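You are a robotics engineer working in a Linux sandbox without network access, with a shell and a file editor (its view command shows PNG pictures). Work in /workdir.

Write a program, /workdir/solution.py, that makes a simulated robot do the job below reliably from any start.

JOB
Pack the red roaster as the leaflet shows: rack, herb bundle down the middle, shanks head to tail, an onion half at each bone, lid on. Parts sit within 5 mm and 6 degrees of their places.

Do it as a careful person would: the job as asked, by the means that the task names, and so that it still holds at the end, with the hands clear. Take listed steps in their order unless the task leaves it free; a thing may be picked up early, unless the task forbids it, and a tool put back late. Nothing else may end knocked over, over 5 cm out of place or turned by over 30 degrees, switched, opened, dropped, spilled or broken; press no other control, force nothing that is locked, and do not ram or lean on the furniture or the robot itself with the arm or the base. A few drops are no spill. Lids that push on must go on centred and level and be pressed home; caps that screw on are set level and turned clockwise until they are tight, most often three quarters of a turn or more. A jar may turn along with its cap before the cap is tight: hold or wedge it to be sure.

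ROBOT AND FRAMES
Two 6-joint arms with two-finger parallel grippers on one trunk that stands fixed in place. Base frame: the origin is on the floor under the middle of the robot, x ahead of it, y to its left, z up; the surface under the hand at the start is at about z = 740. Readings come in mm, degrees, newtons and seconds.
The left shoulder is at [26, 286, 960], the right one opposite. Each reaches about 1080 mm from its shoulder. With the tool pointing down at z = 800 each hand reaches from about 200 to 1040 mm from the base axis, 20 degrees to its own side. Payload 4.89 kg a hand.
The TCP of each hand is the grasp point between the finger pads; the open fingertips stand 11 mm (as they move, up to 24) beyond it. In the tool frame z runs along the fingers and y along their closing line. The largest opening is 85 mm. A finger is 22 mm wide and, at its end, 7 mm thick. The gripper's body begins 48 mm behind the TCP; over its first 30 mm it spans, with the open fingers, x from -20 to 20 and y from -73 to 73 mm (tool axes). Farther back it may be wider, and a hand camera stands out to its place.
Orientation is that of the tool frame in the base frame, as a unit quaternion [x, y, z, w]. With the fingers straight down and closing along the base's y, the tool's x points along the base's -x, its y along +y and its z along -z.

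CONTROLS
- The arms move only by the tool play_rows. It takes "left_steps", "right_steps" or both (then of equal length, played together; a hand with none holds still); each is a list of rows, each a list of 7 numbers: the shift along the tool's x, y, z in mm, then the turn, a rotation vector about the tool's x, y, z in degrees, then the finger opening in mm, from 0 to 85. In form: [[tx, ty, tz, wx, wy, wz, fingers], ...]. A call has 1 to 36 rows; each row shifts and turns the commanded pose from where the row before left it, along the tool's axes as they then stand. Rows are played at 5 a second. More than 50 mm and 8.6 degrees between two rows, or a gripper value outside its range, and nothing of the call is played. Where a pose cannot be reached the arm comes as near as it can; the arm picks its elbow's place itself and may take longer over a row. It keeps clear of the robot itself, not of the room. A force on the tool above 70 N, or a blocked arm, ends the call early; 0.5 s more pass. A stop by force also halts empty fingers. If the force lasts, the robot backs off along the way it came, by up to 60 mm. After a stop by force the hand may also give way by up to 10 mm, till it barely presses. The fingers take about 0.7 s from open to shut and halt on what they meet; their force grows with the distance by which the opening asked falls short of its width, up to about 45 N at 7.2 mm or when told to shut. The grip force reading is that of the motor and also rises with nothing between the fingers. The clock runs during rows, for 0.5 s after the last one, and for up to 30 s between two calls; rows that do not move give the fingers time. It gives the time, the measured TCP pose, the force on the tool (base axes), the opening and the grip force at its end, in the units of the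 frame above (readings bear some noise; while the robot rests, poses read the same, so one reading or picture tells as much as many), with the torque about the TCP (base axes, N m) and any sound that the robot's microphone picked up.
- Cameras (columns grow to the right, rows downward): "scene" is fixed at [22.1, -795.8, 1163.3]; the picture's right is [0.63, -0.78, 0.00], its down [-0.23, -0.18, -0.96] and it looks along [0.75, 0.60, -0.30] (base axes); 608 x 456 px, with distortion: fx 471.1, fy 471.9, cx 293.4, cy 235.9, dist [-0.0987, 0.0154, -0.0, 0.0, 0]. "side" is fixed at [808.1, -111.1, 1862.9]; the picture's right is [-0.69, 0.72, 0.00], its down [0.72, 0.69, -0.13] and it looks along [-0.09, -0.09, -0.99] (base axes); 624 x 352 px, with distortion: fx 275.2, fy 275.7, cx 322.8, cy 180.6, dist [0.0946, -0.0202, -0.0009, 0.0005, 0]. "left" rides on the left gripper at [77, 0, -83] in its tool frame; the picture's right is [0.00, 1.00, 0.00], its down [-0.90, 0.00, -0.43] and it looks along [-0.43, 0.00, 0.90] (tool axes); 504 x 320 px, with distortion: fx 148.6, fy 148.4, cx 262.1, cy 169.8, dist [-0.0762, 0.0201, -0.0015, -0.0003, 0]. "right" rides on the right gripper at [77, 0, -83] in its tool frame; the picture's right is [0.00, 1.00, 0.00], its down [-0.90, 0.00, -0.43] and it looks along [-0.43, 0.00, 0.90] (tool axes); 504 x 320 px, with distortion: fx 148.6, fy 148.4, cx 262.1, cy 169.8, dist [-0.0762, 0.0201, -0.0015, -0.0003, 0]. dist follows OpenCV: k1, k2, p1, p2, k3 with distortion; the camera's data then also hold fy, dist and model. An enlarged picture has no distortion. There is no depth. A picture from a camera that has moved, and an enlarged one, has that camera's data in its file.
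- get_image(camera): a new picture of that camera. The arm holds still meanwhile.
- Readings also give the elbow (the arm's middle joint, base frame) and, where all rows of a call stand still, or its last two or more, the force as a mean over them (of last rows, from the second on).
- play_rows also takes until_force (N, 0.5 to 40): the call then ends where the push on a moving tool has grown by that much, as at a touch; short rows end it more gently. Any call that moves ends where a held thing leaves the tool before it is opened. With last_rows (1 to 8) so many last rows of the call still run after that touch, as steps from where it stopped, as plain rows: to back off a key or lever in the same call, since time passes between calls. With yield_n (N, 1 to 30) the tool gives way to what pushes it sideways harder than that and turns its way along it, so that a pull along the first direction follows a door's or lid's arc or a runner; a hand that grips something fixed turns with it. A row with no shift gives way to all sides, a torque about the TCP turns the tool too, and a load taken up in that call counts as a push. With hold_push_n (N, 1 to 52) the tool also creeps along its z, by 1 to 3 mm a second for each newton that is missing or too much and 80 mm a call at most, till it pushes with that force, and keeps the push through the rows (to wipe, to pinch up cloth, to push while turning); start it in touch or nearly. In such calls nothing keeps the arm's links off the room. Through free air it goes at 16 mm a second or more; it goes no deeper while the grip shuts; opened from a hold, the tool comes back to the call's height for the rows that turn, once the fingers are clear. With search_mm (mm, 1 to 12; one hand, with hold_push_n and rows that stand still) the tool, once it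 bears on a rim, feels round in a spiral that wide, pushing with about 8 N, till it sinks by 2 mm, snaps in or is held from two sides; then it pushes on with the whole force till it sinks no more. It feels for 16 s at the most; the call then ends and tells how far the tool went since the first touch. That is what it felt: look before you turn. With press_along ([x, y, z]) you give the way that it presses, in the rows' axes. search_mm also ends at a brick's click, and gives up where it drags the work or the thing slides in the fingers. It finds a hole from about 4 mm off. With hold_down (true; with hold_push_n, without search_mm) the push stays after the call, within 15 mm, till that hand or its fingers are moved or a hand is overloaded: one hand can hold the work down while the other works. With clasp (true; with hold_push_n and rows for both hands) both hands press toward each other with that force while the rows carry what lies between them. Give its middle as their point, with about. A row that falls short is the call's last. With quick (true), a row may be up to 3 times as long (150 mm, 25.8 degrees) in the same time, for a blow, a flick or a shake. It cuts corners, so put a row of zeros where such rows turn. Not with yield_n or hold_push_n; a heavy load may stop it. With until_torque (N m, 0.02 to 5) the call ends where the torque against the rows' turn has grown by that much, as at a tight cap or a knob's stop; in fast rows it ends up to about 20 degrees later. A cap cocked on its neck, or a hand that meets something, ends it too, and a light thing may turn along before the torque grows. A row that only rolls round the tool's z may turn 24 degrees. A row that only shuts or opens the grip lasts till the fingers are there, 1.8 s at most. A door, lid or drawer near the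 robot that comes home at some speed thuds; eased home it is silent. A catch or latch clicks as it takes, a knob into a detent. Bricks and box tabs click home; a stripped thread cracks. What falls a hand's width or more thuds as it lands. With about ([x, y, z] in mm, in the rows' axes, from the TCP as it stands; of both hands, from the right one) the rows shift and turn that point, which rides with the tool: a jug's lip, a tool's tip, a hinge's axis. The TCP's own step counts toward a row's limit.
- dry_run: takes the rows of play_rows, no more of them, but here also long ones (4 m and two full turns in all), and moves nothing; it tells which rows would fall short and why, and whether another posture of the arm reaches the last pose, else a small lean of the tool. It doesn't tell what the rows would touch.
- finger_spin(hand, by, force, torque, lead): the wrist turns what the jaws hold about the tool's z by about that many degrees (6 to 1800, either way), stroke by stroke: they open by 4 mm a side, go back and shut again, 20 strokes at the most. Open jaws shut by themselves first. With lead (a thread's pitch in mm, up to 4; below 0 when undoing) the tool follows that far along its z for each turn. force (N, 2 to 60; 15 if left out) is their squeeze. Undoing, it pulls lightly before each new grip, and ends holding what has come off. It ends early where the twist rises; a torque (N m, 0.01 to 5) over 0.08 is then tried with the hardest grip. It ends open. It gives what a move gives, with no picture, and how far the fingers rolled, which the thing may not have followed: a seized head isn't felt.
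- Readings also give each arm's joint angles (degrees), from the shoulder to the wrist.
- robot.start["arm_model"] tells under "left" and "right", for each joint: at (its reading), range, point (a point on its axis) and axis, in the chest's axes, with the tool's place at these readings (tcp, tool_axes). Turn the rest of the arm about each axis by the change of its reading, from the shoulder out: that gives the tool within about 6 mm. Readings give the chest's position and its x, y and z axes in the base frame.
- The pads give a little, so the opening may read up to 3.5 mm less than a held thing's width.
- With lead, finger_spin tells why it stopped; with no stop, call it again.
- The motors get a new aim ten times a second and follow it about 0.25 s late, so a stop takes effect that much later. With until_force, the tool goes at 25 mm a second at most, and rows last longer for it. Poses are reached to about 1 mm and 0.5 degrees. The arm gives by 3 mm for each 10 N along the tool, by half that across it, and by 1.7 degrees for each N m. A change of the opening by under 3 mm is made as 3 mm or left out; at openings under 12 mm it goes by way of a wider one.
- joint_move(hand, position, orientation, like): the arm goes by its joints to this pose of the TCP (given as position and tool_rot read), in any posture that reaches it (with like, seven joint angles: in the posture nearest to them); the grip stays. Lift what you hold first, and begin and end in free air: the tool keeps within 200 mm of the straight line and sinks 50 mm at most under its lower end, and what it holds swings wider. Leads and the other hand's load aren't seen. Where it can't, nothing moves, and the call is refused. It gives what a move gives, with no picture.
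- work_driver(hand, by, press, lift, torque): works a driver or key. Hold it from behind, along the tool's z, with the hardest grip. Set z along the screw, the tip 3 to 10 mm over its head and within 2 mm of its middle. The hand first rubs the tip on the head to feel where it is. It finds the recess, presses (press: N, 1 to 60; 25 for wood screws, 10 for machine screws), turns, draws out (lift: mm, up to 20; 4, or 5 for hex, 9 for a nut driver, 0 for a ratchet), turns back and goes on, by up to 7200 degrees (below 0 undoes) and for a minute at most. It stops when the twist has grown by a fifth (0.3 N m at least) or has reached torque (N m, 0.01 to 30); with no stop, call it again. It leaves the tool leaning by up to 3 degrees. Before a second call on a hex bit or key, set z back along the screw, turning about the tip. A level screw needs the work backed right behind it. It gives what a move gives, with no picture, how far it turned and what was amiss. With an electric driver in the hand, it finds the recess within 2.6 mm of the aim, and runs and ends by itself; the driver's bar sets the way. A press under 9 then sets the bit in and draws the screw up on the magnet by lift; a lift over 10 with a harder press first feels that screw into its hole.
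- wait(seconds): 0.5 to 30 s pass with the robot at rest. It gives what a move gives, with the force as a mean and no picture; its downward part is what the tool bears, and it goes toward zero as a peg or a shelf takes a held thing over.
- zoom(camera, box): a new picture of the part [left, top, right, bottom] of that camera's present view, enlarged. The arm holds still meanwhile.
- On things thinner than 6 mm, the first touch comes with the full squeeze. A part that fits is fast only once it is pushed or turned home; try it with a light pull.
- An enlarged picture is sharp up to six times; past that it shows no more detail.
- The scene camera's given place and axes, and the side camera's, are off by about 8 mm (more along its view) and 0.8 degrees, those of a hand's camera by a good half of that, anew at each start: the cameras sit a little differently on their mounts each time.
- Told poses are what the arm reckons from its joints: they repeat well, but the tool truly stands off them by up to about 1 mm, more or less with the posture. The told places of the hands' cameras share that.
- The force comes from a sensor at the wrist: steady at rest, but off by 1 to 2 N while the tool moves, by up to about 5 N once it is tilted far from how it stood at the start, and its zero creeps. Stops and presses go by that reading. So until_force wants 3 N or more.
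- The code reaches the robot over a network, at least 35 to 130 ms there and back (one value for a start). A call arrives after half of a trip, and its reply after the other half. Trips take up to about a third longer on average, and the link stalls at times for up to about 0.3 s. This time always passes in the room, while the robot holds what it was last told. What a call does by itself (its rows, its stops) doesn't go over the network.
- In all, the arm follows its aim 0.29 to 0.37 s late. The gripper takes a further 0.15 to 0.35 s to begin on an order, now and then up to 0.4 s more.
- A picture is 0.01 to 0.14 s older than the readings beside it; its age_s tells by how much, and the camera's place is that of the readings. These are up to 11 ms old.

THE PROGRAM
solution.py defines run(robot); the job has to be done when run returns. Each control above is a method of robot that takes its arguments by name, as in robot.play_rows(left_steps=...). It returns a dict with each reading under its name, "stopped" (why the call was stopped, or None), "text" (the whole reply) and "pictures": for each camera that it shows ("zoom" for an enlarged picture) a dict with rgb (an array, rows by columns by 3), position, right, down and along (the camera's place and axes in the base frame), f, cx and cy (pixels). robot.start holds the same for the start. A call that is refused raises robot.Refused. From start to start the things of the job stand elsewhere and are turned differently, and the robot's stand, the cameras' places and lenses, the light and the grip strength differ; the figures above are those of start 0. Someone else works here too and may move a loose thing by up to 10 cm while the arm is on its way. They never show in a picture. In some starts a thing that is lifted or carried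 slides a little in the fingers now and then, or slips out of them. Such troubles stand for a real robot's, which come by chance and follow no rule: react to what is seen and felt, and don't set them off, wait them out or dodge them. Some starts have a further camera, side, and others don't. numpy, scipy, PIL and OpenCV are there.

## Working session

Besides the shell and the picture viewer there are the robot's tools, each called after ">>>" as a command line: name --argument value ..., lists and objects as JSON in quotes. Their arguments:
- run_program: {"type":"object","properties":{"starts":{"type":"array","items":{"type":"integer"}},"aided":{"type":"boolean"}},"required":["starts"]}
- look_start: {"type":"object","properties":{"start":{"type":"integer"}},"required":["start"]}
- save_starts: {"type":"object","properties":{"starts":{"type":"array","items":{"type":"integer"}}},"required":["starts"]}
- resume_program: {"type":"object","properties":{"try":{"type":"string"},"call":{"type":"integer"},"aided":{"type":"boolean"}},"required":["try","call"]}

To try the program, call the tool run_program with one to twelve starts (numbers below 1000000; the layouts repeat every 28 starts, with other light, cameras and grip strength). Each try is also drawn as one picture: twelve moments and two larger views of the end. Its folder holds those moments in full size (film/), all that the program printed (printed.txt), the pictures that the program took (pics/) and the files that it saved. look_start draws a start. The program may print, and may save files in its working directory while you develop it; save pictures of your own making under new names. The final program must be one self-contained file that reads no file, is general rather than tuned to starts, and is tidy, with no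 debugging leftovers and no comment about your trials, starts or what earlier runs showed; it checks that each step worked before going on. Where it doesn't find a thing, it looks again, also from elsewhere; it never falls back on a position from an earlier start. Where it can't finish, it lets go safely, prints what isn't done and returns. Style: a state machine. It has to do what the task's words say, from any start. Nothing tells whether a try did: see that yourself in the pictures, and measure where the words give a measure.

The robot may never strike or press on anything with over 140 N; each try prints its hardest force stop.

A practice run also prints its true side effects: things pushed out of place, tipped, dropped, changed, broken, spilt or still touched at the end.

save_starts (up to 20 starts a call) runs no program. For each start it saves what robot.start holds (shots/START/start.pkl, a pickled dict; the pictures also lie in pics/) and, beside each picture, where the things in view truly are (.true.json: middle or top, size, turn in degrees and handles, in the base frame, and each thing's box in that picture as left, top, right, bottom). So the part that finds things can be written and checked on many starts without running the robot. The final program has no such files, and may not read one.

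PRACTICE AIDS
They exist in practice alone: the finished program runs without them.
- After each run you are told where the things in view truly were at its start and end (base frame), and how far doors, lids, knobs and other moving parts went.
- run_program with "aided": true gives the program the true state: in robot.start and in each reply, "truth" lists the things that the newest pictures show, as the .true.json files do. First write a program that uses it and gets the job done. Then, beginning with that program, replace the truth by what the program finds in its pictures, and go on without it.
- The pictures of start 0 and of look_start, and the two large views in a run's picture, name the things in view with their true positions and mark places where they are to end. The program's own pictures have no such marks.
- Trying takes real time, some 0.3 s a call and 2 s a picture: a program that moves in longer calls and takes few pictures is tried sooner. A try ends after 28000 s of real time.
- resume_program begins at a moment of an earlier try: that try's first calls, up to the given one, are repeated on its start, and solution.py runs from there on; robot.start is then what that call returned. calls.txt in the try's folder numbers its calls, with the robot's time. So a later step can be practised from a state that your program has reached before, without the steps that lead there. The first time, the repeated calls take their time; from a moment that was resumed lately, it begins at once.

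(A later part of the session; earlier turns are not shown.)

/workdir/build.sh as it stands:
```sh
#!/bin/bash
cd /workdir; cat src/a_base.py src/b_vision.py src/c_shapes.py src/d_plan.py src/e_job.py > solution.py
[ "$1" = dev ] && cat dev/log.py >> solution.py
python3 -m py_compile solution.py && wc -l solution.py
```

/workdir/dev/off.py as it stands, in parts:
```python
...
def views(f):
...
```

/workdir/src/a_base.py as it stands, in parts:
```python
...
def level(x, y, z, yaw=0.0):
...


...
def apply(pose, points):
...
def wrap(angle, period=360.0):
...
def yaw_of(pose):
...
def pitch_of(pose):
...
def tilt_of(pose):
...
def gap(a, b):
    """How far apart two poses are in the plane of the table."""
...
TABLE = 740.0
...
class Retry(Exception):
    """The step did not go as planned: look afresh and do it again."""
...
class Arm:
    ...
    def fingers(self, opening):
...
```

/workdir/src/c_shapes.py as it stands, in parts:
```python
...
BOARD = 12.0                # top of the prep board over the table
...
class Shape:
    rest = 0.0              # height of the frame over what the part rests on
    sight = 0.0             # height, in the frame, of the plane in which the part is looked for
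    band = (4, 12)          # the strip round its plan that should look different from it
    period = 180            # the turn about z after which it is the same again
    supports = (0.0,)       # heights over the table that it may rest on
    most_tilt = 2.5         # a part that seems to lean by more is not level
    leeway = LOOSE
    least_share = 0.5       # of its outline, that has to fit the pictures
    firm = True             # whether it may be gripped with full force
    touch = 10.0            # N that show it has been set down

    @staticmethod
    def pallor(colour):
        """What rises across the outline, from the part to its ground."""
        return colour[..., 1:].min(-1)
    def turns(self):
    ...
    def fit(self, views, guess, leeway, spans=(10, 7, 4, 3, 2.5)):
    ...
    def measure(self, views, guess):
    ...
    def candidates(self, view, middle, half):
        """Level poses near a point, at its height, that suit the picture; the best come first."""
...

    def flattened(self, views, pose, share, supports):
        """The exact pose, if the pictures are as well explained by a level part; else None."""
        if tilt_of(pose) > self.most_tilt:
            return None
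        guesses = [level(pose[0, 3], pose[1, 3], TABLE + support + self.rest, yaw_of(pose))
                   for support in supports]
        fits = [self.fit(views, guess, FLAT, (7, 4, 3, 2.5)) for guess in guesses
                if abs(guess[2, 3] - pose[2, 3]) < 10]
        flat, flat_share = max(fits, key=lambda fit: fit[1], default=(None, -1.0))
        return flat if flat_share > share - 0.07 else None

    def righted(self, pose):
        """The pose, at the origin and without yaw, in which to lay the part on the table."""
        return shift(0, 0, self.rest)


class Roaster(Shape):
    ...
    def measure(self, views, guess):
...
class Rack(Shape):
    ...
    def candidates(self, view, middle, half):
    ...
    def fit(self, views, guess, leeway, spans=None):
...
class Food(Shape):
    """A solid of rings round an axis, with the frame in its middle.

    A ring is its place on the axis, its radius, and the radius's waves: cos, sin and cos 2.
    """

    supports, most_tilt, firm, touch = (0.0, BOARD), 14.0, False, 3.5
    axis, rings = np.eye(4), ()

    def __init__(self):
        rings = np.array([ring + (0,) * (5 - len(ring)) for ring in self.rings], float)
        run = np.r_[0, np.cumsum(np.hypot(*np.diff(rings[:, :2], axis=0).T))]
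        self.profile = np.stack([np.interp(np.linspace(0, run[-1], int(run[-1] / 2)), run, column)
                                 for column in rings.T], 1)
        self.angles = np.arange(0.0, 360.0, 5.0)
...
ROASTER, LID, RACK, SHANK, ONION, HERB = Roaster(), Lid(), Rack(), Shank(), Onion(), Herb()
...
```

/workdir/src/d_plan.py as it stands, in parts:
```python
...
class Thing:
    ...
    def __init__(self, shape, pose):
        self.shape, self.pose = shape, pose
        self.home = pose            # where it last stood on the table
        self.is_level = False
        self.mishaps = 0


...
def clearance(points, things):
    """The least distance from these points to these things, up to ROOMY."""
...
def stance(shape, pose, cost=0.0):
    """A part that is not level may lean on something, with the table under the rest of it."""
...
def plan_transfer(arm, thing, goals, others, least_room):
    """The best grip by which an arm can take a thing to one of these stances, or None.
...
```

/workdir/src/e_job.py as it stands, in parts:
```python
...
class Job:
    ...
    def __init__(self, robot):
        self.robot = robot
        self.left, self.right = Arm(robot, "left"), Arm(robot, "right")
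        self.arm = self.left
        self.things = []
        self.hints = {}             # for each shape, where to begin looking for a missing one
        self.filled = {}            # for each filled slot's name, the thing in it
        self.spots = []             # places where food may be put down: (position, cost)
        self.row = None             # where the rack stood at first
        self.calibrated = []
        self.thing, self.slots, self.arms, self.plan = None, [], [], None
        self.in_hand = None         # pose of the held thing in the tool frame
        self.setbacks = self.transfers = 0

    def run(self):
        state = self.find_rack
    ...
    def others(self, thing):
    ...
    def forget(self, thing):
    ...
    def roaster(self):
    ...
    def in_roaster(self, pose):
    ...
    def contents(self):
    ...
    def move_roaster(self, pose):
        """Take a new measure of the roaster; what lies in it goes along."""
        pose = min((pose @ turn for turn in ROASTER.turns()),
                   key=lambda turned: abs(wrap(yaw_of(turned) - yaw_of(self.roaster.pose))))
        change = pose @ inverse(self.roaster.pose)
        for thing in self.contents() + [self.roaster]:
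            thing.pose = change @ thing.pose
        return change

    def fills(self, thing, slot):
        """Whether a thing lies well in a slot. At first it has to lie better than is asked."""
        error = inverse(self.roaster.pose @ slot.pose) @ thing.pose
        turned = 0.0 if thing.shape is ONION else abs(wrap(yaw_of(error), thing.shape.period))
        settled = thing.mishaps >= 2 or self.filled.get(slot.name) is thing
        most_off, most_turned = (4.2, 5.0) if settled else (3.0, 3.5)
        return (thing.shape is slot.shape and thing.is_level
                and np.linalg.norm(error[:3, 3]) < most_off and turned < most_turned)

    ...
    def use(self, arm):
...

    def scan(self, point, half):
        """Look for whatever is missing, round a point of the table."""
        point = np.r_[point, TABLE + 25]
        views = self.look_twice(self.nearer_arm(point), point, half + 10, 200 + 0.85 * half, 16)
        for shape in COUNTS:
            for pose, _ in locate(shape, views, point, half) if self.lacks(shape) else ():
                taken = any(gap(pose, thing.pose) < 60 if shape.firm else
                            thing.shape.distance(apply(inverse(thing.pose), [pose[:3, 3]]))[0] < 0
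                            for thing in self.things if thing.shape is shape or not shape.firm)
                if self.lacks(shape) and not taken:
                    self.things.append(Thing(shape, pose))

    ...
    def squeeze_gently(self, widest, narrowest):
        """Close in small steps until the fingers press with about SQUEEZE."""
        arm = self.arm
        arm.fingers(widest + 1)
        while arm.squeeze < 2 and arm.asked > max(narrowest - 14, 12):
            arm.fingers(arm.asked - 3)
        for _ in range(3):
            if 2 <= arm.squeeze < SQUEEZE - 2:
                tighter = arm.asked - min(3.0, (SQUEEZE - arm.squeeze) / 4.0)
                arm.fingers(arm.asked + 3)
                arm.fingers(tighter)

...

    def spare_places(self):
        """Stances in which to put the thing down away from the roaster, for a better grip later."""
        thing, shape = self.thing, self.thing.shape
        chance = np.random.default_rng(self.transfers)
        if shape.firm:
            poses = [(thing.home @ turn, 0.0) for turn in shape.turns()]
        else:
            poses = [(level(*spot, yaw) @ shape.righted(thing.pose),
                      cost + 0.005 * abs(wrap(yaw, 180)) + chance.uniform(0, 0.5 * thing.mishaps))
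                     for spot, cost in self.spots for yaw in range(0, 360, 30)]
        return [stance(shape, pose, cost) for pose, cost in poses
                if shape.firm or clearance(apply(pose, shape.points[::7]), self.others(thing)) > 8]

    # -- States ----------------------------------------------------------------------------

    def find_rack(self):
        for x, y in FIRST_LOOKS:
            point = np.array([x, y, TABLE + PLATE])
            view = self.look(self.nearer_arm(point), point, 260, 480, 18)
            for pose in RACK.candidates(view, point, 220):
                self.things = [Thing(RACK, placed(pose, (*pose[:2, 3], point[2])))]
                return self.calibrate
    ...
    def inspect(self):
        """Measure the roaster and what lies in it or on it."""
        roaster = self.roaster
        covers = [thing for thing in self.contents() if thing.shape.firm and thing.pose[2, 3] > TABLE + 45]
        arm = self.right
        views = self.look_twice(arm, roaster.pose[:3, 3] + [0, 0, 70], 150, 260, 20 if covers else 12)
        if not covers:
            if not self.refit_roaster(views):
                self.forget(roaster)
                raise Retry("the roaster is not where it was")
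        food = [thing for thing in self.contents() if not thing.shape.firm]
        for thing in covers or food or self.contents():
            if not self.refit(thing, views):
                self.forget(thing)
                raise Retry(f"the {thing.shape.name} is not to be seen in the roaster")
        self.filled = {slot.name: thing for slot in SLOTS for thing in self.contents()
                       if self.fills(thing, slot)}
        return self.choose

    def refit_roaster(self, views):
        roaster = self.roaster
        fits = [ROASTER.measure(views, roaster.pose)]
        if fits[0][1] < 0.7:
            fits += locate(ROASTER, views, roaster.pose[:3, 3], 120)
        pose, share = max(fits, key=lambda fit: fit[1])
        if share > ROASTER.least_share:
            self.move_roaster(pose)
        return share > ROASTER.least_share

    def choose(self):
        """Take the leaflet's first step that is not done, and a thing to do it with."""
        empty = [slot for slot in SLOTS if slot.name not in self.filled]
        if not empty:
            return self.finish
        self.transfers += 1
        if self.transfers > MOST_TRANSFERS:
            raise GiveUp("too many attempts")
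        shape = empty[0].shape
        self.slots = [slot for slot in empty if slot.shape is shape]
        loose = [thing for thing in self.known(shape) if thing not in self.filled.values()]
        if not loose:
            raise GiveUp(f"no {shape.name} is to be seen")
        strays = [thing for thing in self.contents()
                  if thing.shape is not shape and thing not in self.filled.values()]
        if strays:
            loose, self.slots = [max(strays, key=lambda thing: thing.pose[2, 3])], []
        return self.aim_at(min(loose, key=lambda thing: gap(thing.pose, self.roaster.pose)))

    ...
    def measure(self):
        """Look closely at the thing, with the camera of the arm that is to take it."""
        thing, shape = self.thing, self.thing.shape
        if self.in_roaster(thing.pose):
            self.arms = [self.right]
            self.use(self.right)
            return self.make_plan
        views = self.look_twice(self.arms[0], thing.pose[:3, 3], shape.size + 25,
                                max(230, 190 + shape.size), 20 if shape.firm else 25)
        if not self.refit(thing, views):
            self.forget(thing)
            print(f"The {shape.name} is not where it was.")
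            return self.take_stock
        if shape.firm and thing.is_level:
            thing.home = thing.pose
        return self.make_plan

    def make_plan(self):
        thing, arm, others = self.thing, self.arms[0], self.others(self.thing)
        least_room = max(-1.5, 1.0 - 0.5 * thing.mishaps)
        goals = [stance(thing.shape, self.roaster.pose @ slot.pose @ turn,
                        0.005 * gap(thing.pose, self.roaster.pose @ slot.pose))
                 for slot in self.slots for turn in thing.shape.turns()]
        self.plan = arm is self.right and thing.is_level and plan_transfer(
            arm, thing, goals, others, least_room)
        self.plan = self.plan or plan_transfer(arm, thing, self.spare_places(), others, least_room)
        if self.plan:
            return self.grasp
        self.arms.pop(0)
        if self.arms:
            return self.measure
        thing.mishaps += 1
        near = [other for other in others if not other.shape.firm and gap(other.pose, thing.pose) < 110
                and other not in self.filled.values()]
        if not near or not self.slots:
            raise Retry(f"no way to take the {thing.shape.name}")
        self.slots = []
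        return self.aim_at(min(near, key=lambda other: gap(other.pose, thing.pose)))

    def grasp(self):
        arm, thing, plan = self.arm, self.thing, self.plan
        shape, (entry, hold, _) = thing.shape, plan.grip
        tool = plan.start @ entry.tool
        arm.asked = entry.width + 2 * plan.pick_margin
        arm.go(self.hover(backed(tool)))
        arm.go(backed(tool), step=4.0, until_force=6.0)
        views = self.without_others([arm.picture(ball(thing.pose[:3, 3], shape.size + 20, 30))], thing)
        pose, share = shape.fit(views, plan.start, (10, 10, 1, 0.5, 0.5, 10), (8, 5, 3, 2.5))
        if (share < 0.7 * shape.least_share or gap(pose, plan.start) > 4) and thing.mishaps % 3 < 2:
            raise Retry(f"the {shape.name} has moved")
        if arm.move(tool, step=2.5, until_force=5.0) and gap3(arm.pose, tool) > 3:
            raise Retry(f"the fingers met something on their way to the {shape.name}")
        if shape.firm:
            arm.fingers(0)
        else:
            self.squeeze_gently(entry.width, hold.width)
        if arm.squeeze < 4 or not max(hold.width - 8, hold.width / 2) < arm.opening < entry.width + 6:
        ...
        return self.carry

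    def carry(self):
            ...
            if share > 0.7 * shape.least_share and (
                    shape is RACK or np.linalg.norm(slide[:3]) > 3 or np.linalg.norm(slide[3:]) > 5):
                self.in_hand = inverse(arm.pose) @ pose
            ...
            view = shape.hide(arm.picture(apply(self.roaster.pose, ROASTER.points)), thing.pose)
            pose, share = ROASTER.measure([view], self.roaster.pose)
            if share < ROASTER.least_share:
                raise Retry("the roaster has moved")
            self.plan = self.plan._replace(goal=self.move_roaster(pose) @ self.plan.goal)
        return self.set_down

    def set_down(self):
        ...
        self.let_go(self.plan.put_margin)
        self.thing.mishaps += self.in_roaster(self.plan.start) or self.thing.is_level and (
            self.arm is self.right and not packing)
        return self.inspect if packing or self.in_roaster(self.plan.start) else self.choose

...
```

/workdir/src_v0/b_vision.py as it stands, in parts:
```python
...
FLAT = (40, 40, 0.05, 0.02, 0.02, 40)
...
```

```bash
cd /workdir && sed -n '432,462p;466,487p;586,612p;874,894p' runs/015_start0/log.txt | cut -c1-185 | grep -v "^[A-Z]\|in: \|refit"
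```

```text
   plan hold (15.0,-3.5,15.9 y180.0 p-0.0 r-14.0) w38.1 goal (781.1,-364.1,779.2 y-178.4 p0.0 r-0.0) margins 8 2 room 12.0/2.5
    #450 r 18 rows ask 54.1 -> [702.6, -136.2, 839.4] F [0.7, 0.8, 0.9] w 54.9 f 0.0 
   fit1 shank pic 95 share 0.89 delta [-2.8  1.9 -0.1 -0.   0.  -0.2]  ERR(-2.4,-1.0,-0.1 y-0.2 t0) guess  ERR(1.0,-1.2,0.0 y-0.1 t0)
    #452 r 24 rows ask 54.1 -> [693.7, -121.7, 782.0] F [0.0, 0.7, 1.1] w 54.9 f 0.1 
    #453 r 3 rows ask 39.1 -> [693.6, -121.6, 782.1] F [0.0, 0.8, 1.4] w 39.5 f 3.1 
    #454 r 3 rows ask 42.1 -> [693.6, -121.6, 782.1] F [0.4, 0.4, 1.1] w 42.3 f 0.1 
    #455 r 3 rows ask 36.8 -> [693.6, -121.6, 782.1] F [-0.2, 0.6, 1.0] w 38.9 f 8.9 
    #456 r 3 rows ask 39.8 -> [693.6, -121.6, 782.1] F [0.1, 0.6, 1.4] w 38.9 f 8.4 
    #457 r 3 rows ask 36.1 -> [693.5, -121.6, 782.1] F [0.0, 0.3, 1.2] w 38.4 f 11.9 
   fit1 shank pic 96 share 0.74 delta [-2.6  1.2 -1.6  0.  -4.3 -0.2]  ERR(2.1,-0.9,-1.0 y-1.4 t1) guess  ERR(-0.6,0.2,0.6 y-1.2 t1)
   fit1 roaster pic 97 share 0.79 delta [-0.3  0.9  0.   0.   0.   0.8]  ERR(-0.3,1.0,0.0 y0.4 t0) guess  ERR(-0.0,0.1,0.0 y-0.4 t0)
    #463 r 36 rows ask 36.1 -> [764.1, -359.9, 803.5] F [-0.2, 1.0, -1.1] w 38.4 f 11.6 
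    #464 r 1 rows ask 36.1 -> [763.5, -359.0, 801.0] F [-0.1, 0.6, -0.6] w 38.4 f 11.3 
    #465 r 23 rows ask 36.1 -> [762.7, -359.9, 793.4] F [-0.3, 0.9, 1.3] w 38.4 f 11.7 stopped in row 14 (right hand): the force on the tool changed by as much as was asked; the
   rests -1.8 over; off [ 0.3 -0.4  2.   0.3 -0.2  0.2]  ERR(2.3,-0.8,-1.5 y-0.8 t4)
    #466 r 3 rows ask 43.4 -> [762.7, -359.9, 793.4] F [0.0, 0.5, 0.7] w 44.0 f 0.0 
   let go at (781.3,-363.8,777.5 y-177.8 p0.3 r0.3)  ERR(0.3,-0.8,-1.5 y-0.8 t0)
   roaster (752.0,-324.1,740.0 y1.6 p-0.0 r0.0)  ERR(-0.0,-0.1,0.0 y-0.4 t0) filled ['rack', 'herb bundle', 'left shank', 'right shank']
   plan hold (-2.6,0.0,23.2 y0.0 p-5.0 r0.0) w42.5 goal (820.9,-284.2,767.2 y51.6 p-0.0 r-0.0) margins 8 2 room 12.0/1.5
    #478 r 16 rows ask 58.5 -> [832.2, 10.7, 848.3] F [0.1, 1.1, 0.4] w 59.1 f 0.0 
   fit1 onion half pic 102 share 0.78 delta [ 0.8 -0.6  0.3  0.1 -0.  -4. ]  ERR(1.0,0.0,0.3 y0.0 t0) guess  ERR(0.0,0.3,0.0 y0.0 t0)
    #480 r 24 rows ask 58.5 -> [837.0, 12.3, 788.7] F [0.1, 1.1, 0.6] w 59.1 f 0.1 
    #481 r 3 rows ask 43.5 -> [837.0, 12.3, 788.7] F [0.2, 1.1, 0.2] w 44.0 f 0.0 
    #482 r 3 rows ask 40.5 -> [837.1, 12.3, 788.8] F [0.3, 1.0, 0.8] w 41.7 f 2.1 
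    #483 r 3 rows ask 43.5 -> [837.1, 12.3, 788.8] F [0.1, 0.9, 0.3] w 44.5 f 0.0 
    #484 r 3 rows ask 38.0 -> [837.1, 12.3, 788.7] F [0.0, 1.2, 0.4] w 41.7 f 16.7 
   fit1 onion half pic 103 share 0.84 delta [ 0.6 -0.   1.4  0.3 -0.2  0. ]  ERR(0.7,0.1,1.5 y0.0 t1) guess  ERR(0.3,-0.4,0.1 y0.0 t1)
   fit1 roaster pic 104 share 0.57 delta [ 1.3 -0.1  0.   0.  -0.  -0. ]  ERR(1.3,-0.1,0.0 y-0.4 t0) guess  ERR(-0.0,-0.1,0.0 y-0.4 t0)
    #490 r 36 rows ask 38.0 -> [820.2, -286.5, 803.6] F [0.3, 0.6, 0.5] w 41.7 f 16.4 
    #491 r 3 rows ask 38.0 -> [820.7, -287.3, 794.7] F [-0.1, 1.1, 0.4] w 41.7 f 16.6 
    #492 r 23 rows ask 38.0 -> [820.7, -285.8, 789.8] F [0.1, 0.8, 1.5] w 41.7 f 16.6 stopped in row 12 (right hand): the force on the tool changed by as much as was asked; the
   rests -0.1 over; off [ 0.1  0.2  0.1 -0.1 -0.   0.2]  ERR(0.0,-0.1,0.1 y0.0 t0)
    #493 r 3 rows ask 46.7 -> [820.6, -285.8, 789.7] F [0.3, 0.8, 1.0] w 46.8 f 0.1 
   let go at (822.0,-284.1,767.1 y51.4 p-0.0 r0.1)  ERR(0.0,-0.1,0.1 y0.0 t0)
   plan hold (-2.6,-0.0,23.2 y180.0 p5.0 r-0.0) w42.5 goal (683.3,-364.5,767.2 y-128.2 p0.0 r0.0) margins 8 2 room 12.0/1.7
    #595 r 19 rows ask 58.5 -> [690.0, -123.9, 837.7] F [-0.2, 1.4, 0.7] w 58.5 f 0.1 
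   fit1 onion half pic 125 share 1.00 delta [-1.2  0.   0.2 -0.1  0.1  5.7]  ERR(1.3,0.7,0.2 y0.0 t0) guess  ERR(0.2,0.4,0.0 y0.0 t0)
    #597 r 25 rows ask 58.5 -> [685.2, -125.3, 777.8] F [-0.1, 0.9, 0.4] w 58.5 f 0.2 
    #598 r 3 rows ask 43.5 -> [685.2, -125.3, 777.7] F [-0.3, 0.9, 0.3] w 43.7 f 0.0 
    #599 r 3 rows ask 40.5 -> [685.2, -125.3, 777.8] F [-0.3, 0.9, 0.4] w 41.2 f 1.0 
    #600 r 3 rows ask 37.5 -> [685.2, -125.3, 777.7] F [-0.4, 0.6, 0.6] w 40.9 f 14.0 
   fit1 onion half pic 126 share 0.58 delta [-2.2  0.3 -2.9  0.  -2.5 -0. ]  ERR(1.5,1.4,-2.5 y0.0 t0) guess  ERR(-0.1,-0.2,0.4 y0.0 t0)
   fit1 roaster pic 127 share 0.80 delta [ 0.8  0.1  0.   0.  -0.  -0.1]  ERR(0.9,-0.2,0.0 y-0.3 t0) guess  ERR(0.1,-0.3,0.0 y-0.2 t0)
    #606 r 36 rows ask 37.5 -> [683.1, -365.8, 804.3] F [-0.3, 0.6, 0.4] w 40.9 f 14.2 
    #607 r 2 rows ask 37.5 -> [683.2, -366.0, 798.2] F [-0.4, 0.9, 0.3] w 40.9 f 13.9 
    #608 r 22 rows ask 37.5 -> [682.9, -365.0, 791.0] F [0.0, 0.9, 1.5] w 40.9 f 12.7 stopped in row 15 (right hand): the force on the tool changed by as much as was asked; the
   rests -2.7 over; off [-0.3  0.2  2.7  0.1 -0.  -0.1]  ERR(2.0,1.9,-2.5 y0.0 t0)
    #609 r 3 rows ask 45.9 -> [683.4, -365.1, 790.8] F [4.1, 1.1, -0.6] w 45.1 f 0.0 
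   let go at (684.0,-364.1,764.5 y-128.2 p0.0 r0.1)  ERR(2.0,1.9,-2.5 y0.0 t0)
   roaster (751.9,-323.6,740.0 y1.8 p-0.0 r0.0)  ERR(-0.1,0.4,0.0 y-0.2 t0) filled ['rack', 'herb bundle', 'left shank', 'right shank', 'far onion half']
   plan hold (-2.6,0.0,23.2 y0.0 p-5.0 r0.0) w42.5 goal (683.4,-364.6,767.2 y-128.4 p0.0 r0.0) margins 8 2 room 12.0/1.7
    #843 r 19 rows ask 58.5 -> [676.6, -127.8, 835.7] F [0.8, 1.5, 0.3] w 58.5 f 0.1 
   fit1 onion half pic 175 share 0.79 delta [ 0.4 -0.3  0.3  0.1 -0.   1.3]  ERR(1.3,0.2,0.4 y0.0 t0) guess  ERR(0.8,0.3,0.0 y0.0 t0)
    #845 r 24 rows ask 58.5 -> [681.4, -126.1, 778.3] F [0.5, 1.1, 0.2] w 58.5 f 0.0 
    #846 r 3 rows ask 43.5 -> [680.7, -126.9, 778.3] F [0.9, 0.8, -0.2] w 43.1 f 0.0 
    #847 r 3 rows ask 40.5 -> [680.7, -126.9, 778.3] F [1.2, 0.8, 0.3] w 40.3 f 0.1 
    #848 r 3 rows ask 37.5 -> [680.7, -126.9, 778.2] F [0.5, 0.8, -0.1] w 40.3 f 14.0 
   fit1 onion half pic 176 share 0.86 delta [-0.3 -0.8  2.2  0.   0.9 -0. ]  ERR(-0.6,0.5,2.1 y0.0 t0) guess  ERR(-0.1,-0.3,-0.1 y0.0 t0)
   fit1 roaster pic 177 share 0.68 delta [-1.4 -0.6  0.  -0.   0.  -1.7]  ERR(-1.1,-1.2,0.0 y-2.0 t0) guess  ERR(0.3,-0.6,0.0 y-0.4 t0)
    #854 r 36 rows ask 37.5 -> [683.1, -361.7, 805.4] F [1.0, 1.5, -0.2] w 40.3 f 13.4 
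    #855 r 3 rows ask 37.5 -> [683.2, -361.5, 796.7] F [0.7, 1.0, -0.5] w 40.3 f 12.3 
    #856 r 22 rows ask 37.5 -> [682.6, -360.7, 791.2] F [1.2, 1.4, 0.5] w 40.3 f 13.7 stopped in row 11 (right hand): the force on the tool changed by as much as was asked; the
   rests -0.2 over; off [ 0.6 -0.2  0.1 -0.2 -0.3 -0. ]  ERR(0.0,-0.7,0.0 y0.0 t0)
    #857 r 3 rows ask 45.3 -> [682.6, -360.7, 791.3] F [1.1, 1.2, 0.0] w 45.1 f 0.0 
   let go at (681.0,-362.7,767.0 y-130.0 p-0.3 r0.2)  ERR(0.0,-0.7,0.0 y0.0 t0)
```

```bash
cd /workdir && python3 - <<'E'
p='src/c_shapes.py';s=open(p).read()
a=s.index('    def flattened(');b=s.index('    def righted(self, pose):\n        """The pose, at the origin')
s=s[:a]+'''    def seems_level(self, pose):
        return tilt_of(pose) < self.level_tilt

    def flattened(self, views, pose, share, supports):
        """The exact pose, if the pictures show the part level on one of these supports; else None."""
        support = min(supports, key=lambda height: abs(TABLE + height + self.rest - pose[2, 3]))
        guess = level(pose[0, 3], pose[1, 3], TABLE + support + self.rest, yaw_of(pose))
        off = abs(guess[2, 3] - pose[2, 3])
        if off > 9 or tilt_of(pose) > max(14 * (not self.firm), self.level_tilt):
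            return None
        flat, flat_share = self.fit(views, guess, FLAT, (7, 4, 3, 2.5))
        return flat if off < 4.5 and self.seems_level(pose) or flat_share > share - 0.05 else None

'''+s[b:]
s=s.replace('    most_tilt = 2.5         # a part that seems to lean by more is not level\n','    level_tilt = 2.5        # how much a level part may seem to lean\n')
s=s.replace('supports, most_tilt, firm, touch = (0.0, BOARD), 14.0, False, 3.5','supports, level_tilt, firm, touch = (0.0, BOARD), 5.0, False, 3.5')
s=s.replace('''    def righted(self, pose):
        """A shank on''','''    def seems_level(self, pose):
        return abs(pitch_of(pose)) < 3.5

    def righted(self, pose):
        """A shank on''')
open(p,'w').write(s)

p='src/d_plan.py';s=open(p).read()
s=s.replace("        self.mishaps = 0\n","        self.mishaps = self.corrections = 0\n")
open(p,'w').write(s)

p='src/e_job.py';s=open(p).read()
s=s.replace('settled = thing.mishaps >= 2 or','settled = thing.corrections >= 2 or').replace('(4.2, 5.0) if settled','(4.0, 5.0) if settled')
s=s.replace('arm.fingers(arm.asked + 3)','arm.fingers(arm.asked + 3.2)')
a=s.index('    def spare_places');b=s.index('    # -- States')
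s=s[:a]+'''    def spare_places(self):
        """Stances in which to put the thing down away from the roaster, for a better grip later."""
        thing, shape = self.thing, self.thing.shape
        if shape.firm:
            return [stance(shape, thing.home @ turn) for turn in shape.turns()]
        chance, stances = np.random.default_rng(self.transfers), []
        for (spot, cost), yaw in itertools.product(self.spots, range(0, 360, 30)):
            pose = level(*spot, yaw) @ shape.righted(thing.pose)
            cost += chance.uniform(0, 0.5 * thing.mishaps) + 0.008 * min(
                (abs(wrap(yaw - yaw_of(self.roaster.pose @ slot.pose), shape.period))
                 for slot in self.slots), default=0)
            if clearance(apply(pose, shape.points[::7]), self.others(thing)) > 8:
                stances.append(stance(shape, pose, cost))
        return stances

'''+s[b:]
a=s.index('    def refit_roaster');b=s.index('    def choose')
s=s[:a]+s[b:]
s=s.replace('''        if not covers:
            if not self.refit_roaster(views):
                self.forget(roaster)
                raise Retry("the roaster is not where it was")
''','''        if not covers:
            pose, share = self.find_rim(views)
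            if share < ROASTER.least_share:
                self.forget(roaster)
                raise Retry("the roaster is not where it was")
            self.move_roaster(pose)
''')
s=s.replace('''    def scan(self''','''    def find_rim(self, views):
        """The roaster's pose, near its last one, and the share of its rim that fits."""
        last = self.roaster.pose
        guesses = [last] + ROASTER.candidates(views[0], last[:3, 3], 120)[:2]
        return max((ROASTER.measure(views, guess) for guess in guesses), key=lambda fit: fit[1])

    def scan(self''')
s=s.replace('''        for thing in self.contents() + [self.roaster]:
            thing.pose = change @ thing.pose
        return change
''','''        for thing in self.contents() + [self.roaster]:
            thing.pose = change @ thing.pose
''')
s=s.replace('''            pose, share = ROASTER.measure([view], self.roaster.pose)
            if share < ROASTER.least_share:
                raise Retry("the roaster has moved")
            self.plan = self.plan._replace(goal=self.move_roaster(pose) @ self.plan.goal)
''','''            pose, share = self.find_rim([view])
            if (share < 0.35 or gap(pose, self.roaster.pose) > 5) and thing.mishaps % 3 < 2:
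                raise Retry("the roaster has moved")
''')
s=s.replace('gap(pose, plan.start) > 4)','gap(pose, plan.start) > 5)')
s=s.replace('np.linalg.norm(slide[:3]) > 3 or np.linalg.norm(slide[3:]) > 5','np.linalg.norm(slide[:3]) > 5 or np.linalg.norm(slide[3:]) > 7')
s=s.replace('''        self.thing.mishaps += self.in_roaster(self.plan.start) or self.thing.is_level and (
            self.arm is self.right and not packing)
''','')
s=s.replace('''            self.arms = [self.right]
            self.use(self.right)
''','''            thing.corrections += 1
            self.arms = [self.right]
            self.use(self.right)
''')
s=s.replace('''        self.plan = arm is self.right and thing.is_level and plan_transfer(
            arm, thing, goals, others, least_room)
''','''        self.plan = None
        if arm is self.right and thing.is_level and goals:
            self.plan = plan_transfer(arm, thing, goals, others, least_room)
            thing.mishaps += self.plan is None
''')
open(p,'w').write(s)
E
./build.sh dev
```

```text
1687 solution.py
```

>>> run_program --starts '[30,61,64,76,77,81]' --aided true

```text
start 30: the program ran to its end; ended at 777 s after 398 calls; force stops 0; side effects: none; picture: runs/016_start30/film.png
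truly, at the start (base frame, mm): red roaster middle [718.0, -278.0, 784.0], turned -90.0 degrees; roasting rack middle [669.0, -90.0, 771.0], turned -89.0 degrees; seared lamb shank middle [685.0, 231.0, 762.0], turned 155.0 degrees; red onion half middle [775.0, 140.0, 766.0], turned -88.0 degrees; seared lamb shank middle [656.0, 57.0, 778.0], turned 2.0 degrees; red onion half middle [759.0, 44.0, 766.0], turned -91.0 degrees; herb bundle middle [914.0, 136.0, 761.0], turned -112.0 degrees; red roaster lid middle [754.0, -501.0, 770.0], turned -91.0 degrees; white prep board middle [746.0, 100.0, 746.0], turned -88.0 degrees
truly, at the end (base frame, mm): red roaster middle [718.0, -278.0, 784.0], turned -90.0 degrees; roasting rack middle [718.0, -279.0, 775.0], turned -89.0 degrees; seared lamb shank middle [689.0, -238.0, 779.0], turned -1.0 degrees; red onion half middle [647.0, -318.0, 767.0], turned -5.0 degrees; seared lamb shank middle [746.0, -320.0, 779.0], turned 179.0 degrees; red onion half middle [788.0, -240.0, 767.0], turned -66.0 degrees; herb bundle middle [717.0, -279.0, 762.0], turned -90.0 degrees; red roaster lid middle [718.0, -279.0, 850.0], turned -90.0 degrees
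The herb bundle is not where it was.
Setback: stopped in row 7 (right hand): the held thing left the tool; the commanded pose is now the measured one
Setback: the shank met something over its place
The shank is not where it was.
The roaster is packed.

start 61: the program ran to its end; ended at 1483 s after 752 calls; force stops 0; side effects: none; picture: runs/016_start61/film.png
truly, at the start (base frame, mm): red roaster middle [788.0, -135.0, 784.0], turned -90.0 degrees; roasting rack middle [724.0, 67.0, 771.0], turned 98.0 degrees; seared lamb shank middle [678.0, 317.0, 778.0], turned -177.0 degrees; red onion half middle [876.0, 319.0, 766.0], turned 40.0 degrees; seared lamb shank middle [675.0, 212.0, 778.0], turned -16.0 degrees; red onion half middle [889.0, 159.0, 760.0], turned 169.0 degrees; herb bundle middle [983.0, 187.0, 749.0], turned -69.0 degrees; red roaster lid middle [779.0, -339.0, 770.0], turned -88.0 degrees; white prep board middle [785.0, 255.0, 746.0], turned -89.0 degrees
truly, at the end (base frame, mm): red roaster middle [788.0, -135.0, 784.0], turned -90.0 degrees; roasting rack middle [788.0, -135.0, 775.0], turned 90.0 degrees; seared lamb shank middle [817.0, -178.0, 779.0], turned 179.0 degrees; red onion half middle [718.0, -173.0, 767.0], turned 26.0 degrees; seared lamb shank middle [760.0, -93.0, 779.0], turned -1.0 degrees; red onion half middle [859.0, -97.0, 767.0], turned -111.0 degrees; herb bundle middle [788.0, -135.0, 762.0], turned 89.0 degrees; red roaster lid middle [789.0, -135.0, 850.0], turned -91.0 degrees
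Setback: stopped in row 7 (right hand): the held thing left the tool; the commanded pose is now the measured one
Setback: the fingers met something on their way to the herb bundle
Setback: the fingers met something on their way to the herb bundle
Setback: the fingers met something on their way to the herb bundle
Setback: the fingers met something on their way to the herb bundle
Setback: stopped in row 5 (right hand): the held thing left the tool; the commanded pose is now the measured one
Setback: stopped in row 6 (right hand): the held thing left the tool; the commanded pose is now the measured one
Setback: stopped in row 6 (right hand): the held thing left the tool; the commanded pose is now the measured one
Setback: stopped in row 5 (right hand): the held thing left the tool; the commanded pose is now the measured one
Setback: stopped in row 6 (right hand): the held thing left the tool; the commanded pose is now the measured one
Setback: stopped in row 7 (right hand): the held thing left the tool; the commanded pose is now the measured one
Setback: stopped in row 7 (right hand): the held thing left the tool; the commanded pose is now the measured one
Setback: stopped in row 9 (right hand): the held thing left the tool; the commanded pose is now the measured one
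The roaster is packed.

start 64: the program ran to its end; ended at 465 s after 257 calls; force stops 0; side effects: braise herbs broken; picture: runs/016_start64/film.png
truly, at the start (base frame, mm): red roaster middle [753.0, -274.0, 784.0], turned -92.0 degrees; roasting rack middle [805.0, -65.0, 771.0], turned -92.0 degrees; seared lamb shank middle [653.0, 221.0, 762.0], turned -7.0 degrees; red onion half middle [802.0, 170.0, 766.0], turned -165.0 degrees; seared lamb shank middle [693.0, 64.0, 778.0], turned 0.0 degrees; red onion half middle [815.0, 64.0, 766.0], turned -90.0 degrees; herb bundle middle [941.0, 150.0, 761.0], turned -135.0 degrees; red roaster lid middle [761.0, -482.0, 770.0], turned -90.0 degrees; white prep board middle [785.0, 103.0, 746.0], turned -90.0 degrees
truly, at the end (base frame, mm): red roaster middle [753.0, -274.0, 784.0], turned -92.0 degrees; roasting rack middle [753.0, -275.0, 775.0], turned -92.0 degrees; seared lamb shank middle [653.0, 221.0, 762.0], turned -7.0 degrees; red onion half middle [802.0, 170.0, 766.0], turned -165.0 degrees; seared lamb shank middle [693.0, 64.0, 778.0], turned 0.0 degrees; red onion half middle [815.0, 64.0, 766.0], turned -90.0 degrees; herb bundle middle [698.0, -62.0, 749.0], turned -90.0 degrees; red roaster lid middle [761.0, -482.0, 770.0], turned -90.0 degrees
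Setback: stopped in row 6 (left hand): the held thing left the tool; the commanded pose is now the measured one
Setback: stopped in row 3 (left hand): the held thing left the tool; the commanded pose is now the measured one
Setback: the fingers have not closed on the herb bundle as they should
Setback: the fingers have not closed on the herb bundle as they should
The herb bundle is not where it was.
Cannot go on: no herb bundle is to be seen
Not in place: herb bundle, left shank, right shank, far onion half, near onion half, lid

start 76: the program ran to its end; ended at 2872 s after 1765 calls; force stops 0; side effects: braise shank was dropped, not set down; braise shank was dropped, not set down; picture: runs/016_start76/film.png
truly, at the start (base frame, mm): red roaster middle [897.0, -180.0, 784.0], turned -85.0 degrees; roasting rack middle [885.0, 25.0, 771.0], turned -90.0 degrees; seared lamb shank middle [811.0, 278.0, 778.0], turned 94.0 degrees; red onion half middle [924.0, 247.0, 766.0], turned 87.0 degrees; seared lamb shank middle [819.0, 153.0, 778.0], turned 2.0 degrees; red onion half middle [941.0, 157.0, 766.0], turned -88.0 degrees; herb bundle middle [1075.0, 249.0, 761.0], turned 142.0 degrees; red roaster lid middle [870.0, -409.0, 770.0], turned -87.0 degrees; white prep board middle [910.0, 195.0, 746.0], turned -88.0 degrees
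truly, at the end (base frame, mm): red roaster middle [902.0, -206.0, 784.0], turned -75.0 degrees; roasting rack middle [902.0, -205.0, 775.0], turned -75.0 degrees; seared lamb shank middle [938.0, -239.0, 779.0], turned -165.0 degrees; red onion half middle [924.0, 247.0, 766.0], turned 87.0 degrees; seared lamb shank middle [902.0, -2.0, 761.0], turned 3.0 degrees; red onion half middle [941.0, 157.0, 766.0], turned -88.0 degrees; herb bundle middle [902.0, -205.0, 762.0], turned 105.0 degrees; red roaster lid middle [870.0, -409.0, 770.0], turned -87.0 degrees
Setback: stopped in row 6 (right hand): the held thing left the tool; the commanded pose is now the measured one
Setback: stopped in row 9 (right hand): the held thing left the tool; the commanded pose is now the measured one
Setback: the shank is not to be seen in the roaster
Setback: the shank is not to be seen in the roaster
Setback: the shank is not to be seen in the roaster
Setback: no way to take the shank
Setback: no way to take the shank
Setback: no way to take the shank
Setback: the fingers met something on their way to the shank
Setback: the fingers met something on their way to the herb bundle
Setback: the fingers met something on their way to the herb bundle
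Setback: the fingers met something on their way to the herb bundle
Setback: the fingers met something on their way to the herb bundle
Setback: the fingers met something on their way to the herb bundle
Setback: the fingers met something on their way to the herb bundle
Setback: the fingers met something on their way to the herb bundle
Setback: the fingers met something on their way to the herb bundle
Setback: the fingers met something on their way to the herb bundle
Setback: the fingers met something on their way to the herb bundle
Setback: the herb bundle met something over its place
Setback: stopped in row 7 (right hand): the held thing left the tool; the commanded pose is now the measured one
Setback: the shank met something over its place
Setback: the shank met something over its place
Setback: stopped in row 12 (right hand): the held thing left the tool; the commanded pose is now the measured one
Setback: stopped in row 6 (right hand): the held thing left the tool; the commanded pose is now the measured one
Setback: the shank has left the hand
Not in place: left shank, far onion half, near onion half, lid

start 77: the program ran to its end; ended at 1277 s after 614 calls; force stops 0; side effects: none; picture: runs/016_start77/film.png
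truly, at the start (base frame, mm): red roaster middle [761.0, -120.0, 784.0], turned -91.0 degrees; roasting rack middle [760.0, 67.0, 771.0], turned -88.0 degrees; seared lamb shank middle [563.0, 362.0, 761.0], turned -134.0 degrees; red onion half middle [783.0, 326.0, 766.0], turned 32.0 degrees; seared lamb shank middle [642.0, 220.0, 778.0], turned -2.0 degrees; red onion half middle [764.0, 216.0, 766.0], turned -92.0 degrees; herb bundle middle [930.0, 231.0, 749.0], turned -169.0 degrees; red roaster lid middle [707.0, -380.0, 770.0], turned 102.0 degrees; white prep board middle [736.0, 256.0, 746.0], turned -92.0 degrees
truly, at the end (base frame, mm): red roaster middle [761.0, -120.0, 784.0], turned -91.0 degrees; roasting rack middle [761.0, -120.0, 775.0], turned -91.0 degrees; seared lamb shank middle [789.0, -163.0, 779.0], turned 178.0 degrees; red onion half middle [691.0, -158.0, 767.0], turned 19.0 degrees; seared lamb shank middle [733.0, -78.0, 779.0], turned -1.0 degrees; red onion half middle [831.0, -84.0, 767.0], turned -82.0 degrees; herb bundle middle [761.0, -120.0, 762.0], turned 89.0 degrees; red roaster lid middle [762.0, -121.0, 850.0], turned 89.0 degrees
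Setback: the rack has moved
The rack is not where it was.
Setback: the fingers met something on their way to the herb bundle
Setback: the fingers met something on their way to the herb bundle
Setback: the fingers met something on their way to the herb bundle
Setback: the fingers met something on their way to the herb bundle
Setback: the fingers met something on their way to the herb bundle
Setback: the fingers met something on their way to the herb bundle
Setback: the fingers met something on their way to the herb bundle
Setback: the fingers met something on their way to the herb bundle
Setback: the fingers met something on their way to the herb bundle
Setback: the fingers met something on their way to the herb bundle
Setback: the fingers met something on their way to the herb bundle
Setback: the fingers met something on their way to the herb bundle
Setback: the fingers have not closed on the shank as they should
Setback: the fingers have not closed on the shank as they should
Setback: the fingers have not closed on the shank as they should
The roaster is packed.

start 81: the program ran to its end; ended at 1689 s after 840 calls; force stops 0; side effects: none; picture: runs/016_start81/film.png
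truly, at the start (base frame, mm): red roaster middle [857.0, -127.0, 784.0], turned -91.0 degrees; roasting rack middle [831.0, 60.0, 771.0], turned -90.0 degrees; seared lamb shank middle [727.0, 309.0, 778.0], turned -12.0 degrees; red onion half middle [846.0, 288.0, 766.0], turned 102.0 degrees; seared lamb shank middle [745.0, 205.0, 778.0], turned 3.0 degrees; red onion half middle [922.0, 246.0, 766.0], turned -173.0 degrees; herb bundle middle [1022.0, 234.0, 757.0], turned -119.0 degrees; red roaster lid middle [835.0, -337.0, 770.0], turned -90.0 degrees
truly, at the end (base frame, mm): red roaster middle [857.0, -127.0, 784.0], turned -91.0 degrees; roasting rack middle [857.0, -126.0, 775.0], turned -90.0 degrees; seared lamb shank middle [882.0, -168.0, 779.0], turned 179.0 degrees; red onion half middle [928.0, -90.0, 767.0], turned 92.0 degrees; seared lamb shank middle [828.0, -84.0, 779.0], turned 1.0 degrees; red onion half middle [786.0, -163.0, 767.0], turned 180.0 degrees; herb bundle middle [857.0, -126.0, 762.0], turned -91.0 degrees; red roaster lid middle [856.0, -126.0, 850.0], turned -91.0 degrees
Setback: stopped in row 6 (right hand): the held thing left the tool; the commanded pose is now the measured one
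Setback: stopped in row 6 (right hand): the held thing left the tool; the commanded pose is now the measured one
Setback: stopped in row 5 (left hand): the held thing left the tool; the commanded pose is now the measured one
Setback: stopped in row 7 (right hand): the held thing left the tool; the commanded pose is now the measured one
Setback: stopped in row 7 (right hand): the held thing left the tool; the commanded pose is now the measured one
Setback: stopped in row 6 (right hand): the held thing left the tool; the commanded pose is now the measured one
Setback: stopped in row 7 (right hand): the held thing left the tool; the commanded pose is now the measured one
Setback: stopped in row 5 (right hand): the held thing left the tool; the commanded pose is now the measured one
Setback: the shank has left the hand
Setback: stopped in row 6 (right hand): the held thing left the tool; the commanded pose is now the measured one
Setback: stopped in row 7 (right hand): the held thing left the tool; the commanded pose is now the measured one
Setback: stopped in row 3 (right hand): the held thing left the tool; the commanded pose is now the measured one
Setback: stopped in row 5 (right hand): the held thing left the tool; the commanded pose is now the measured one
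The roaster is packed.
```

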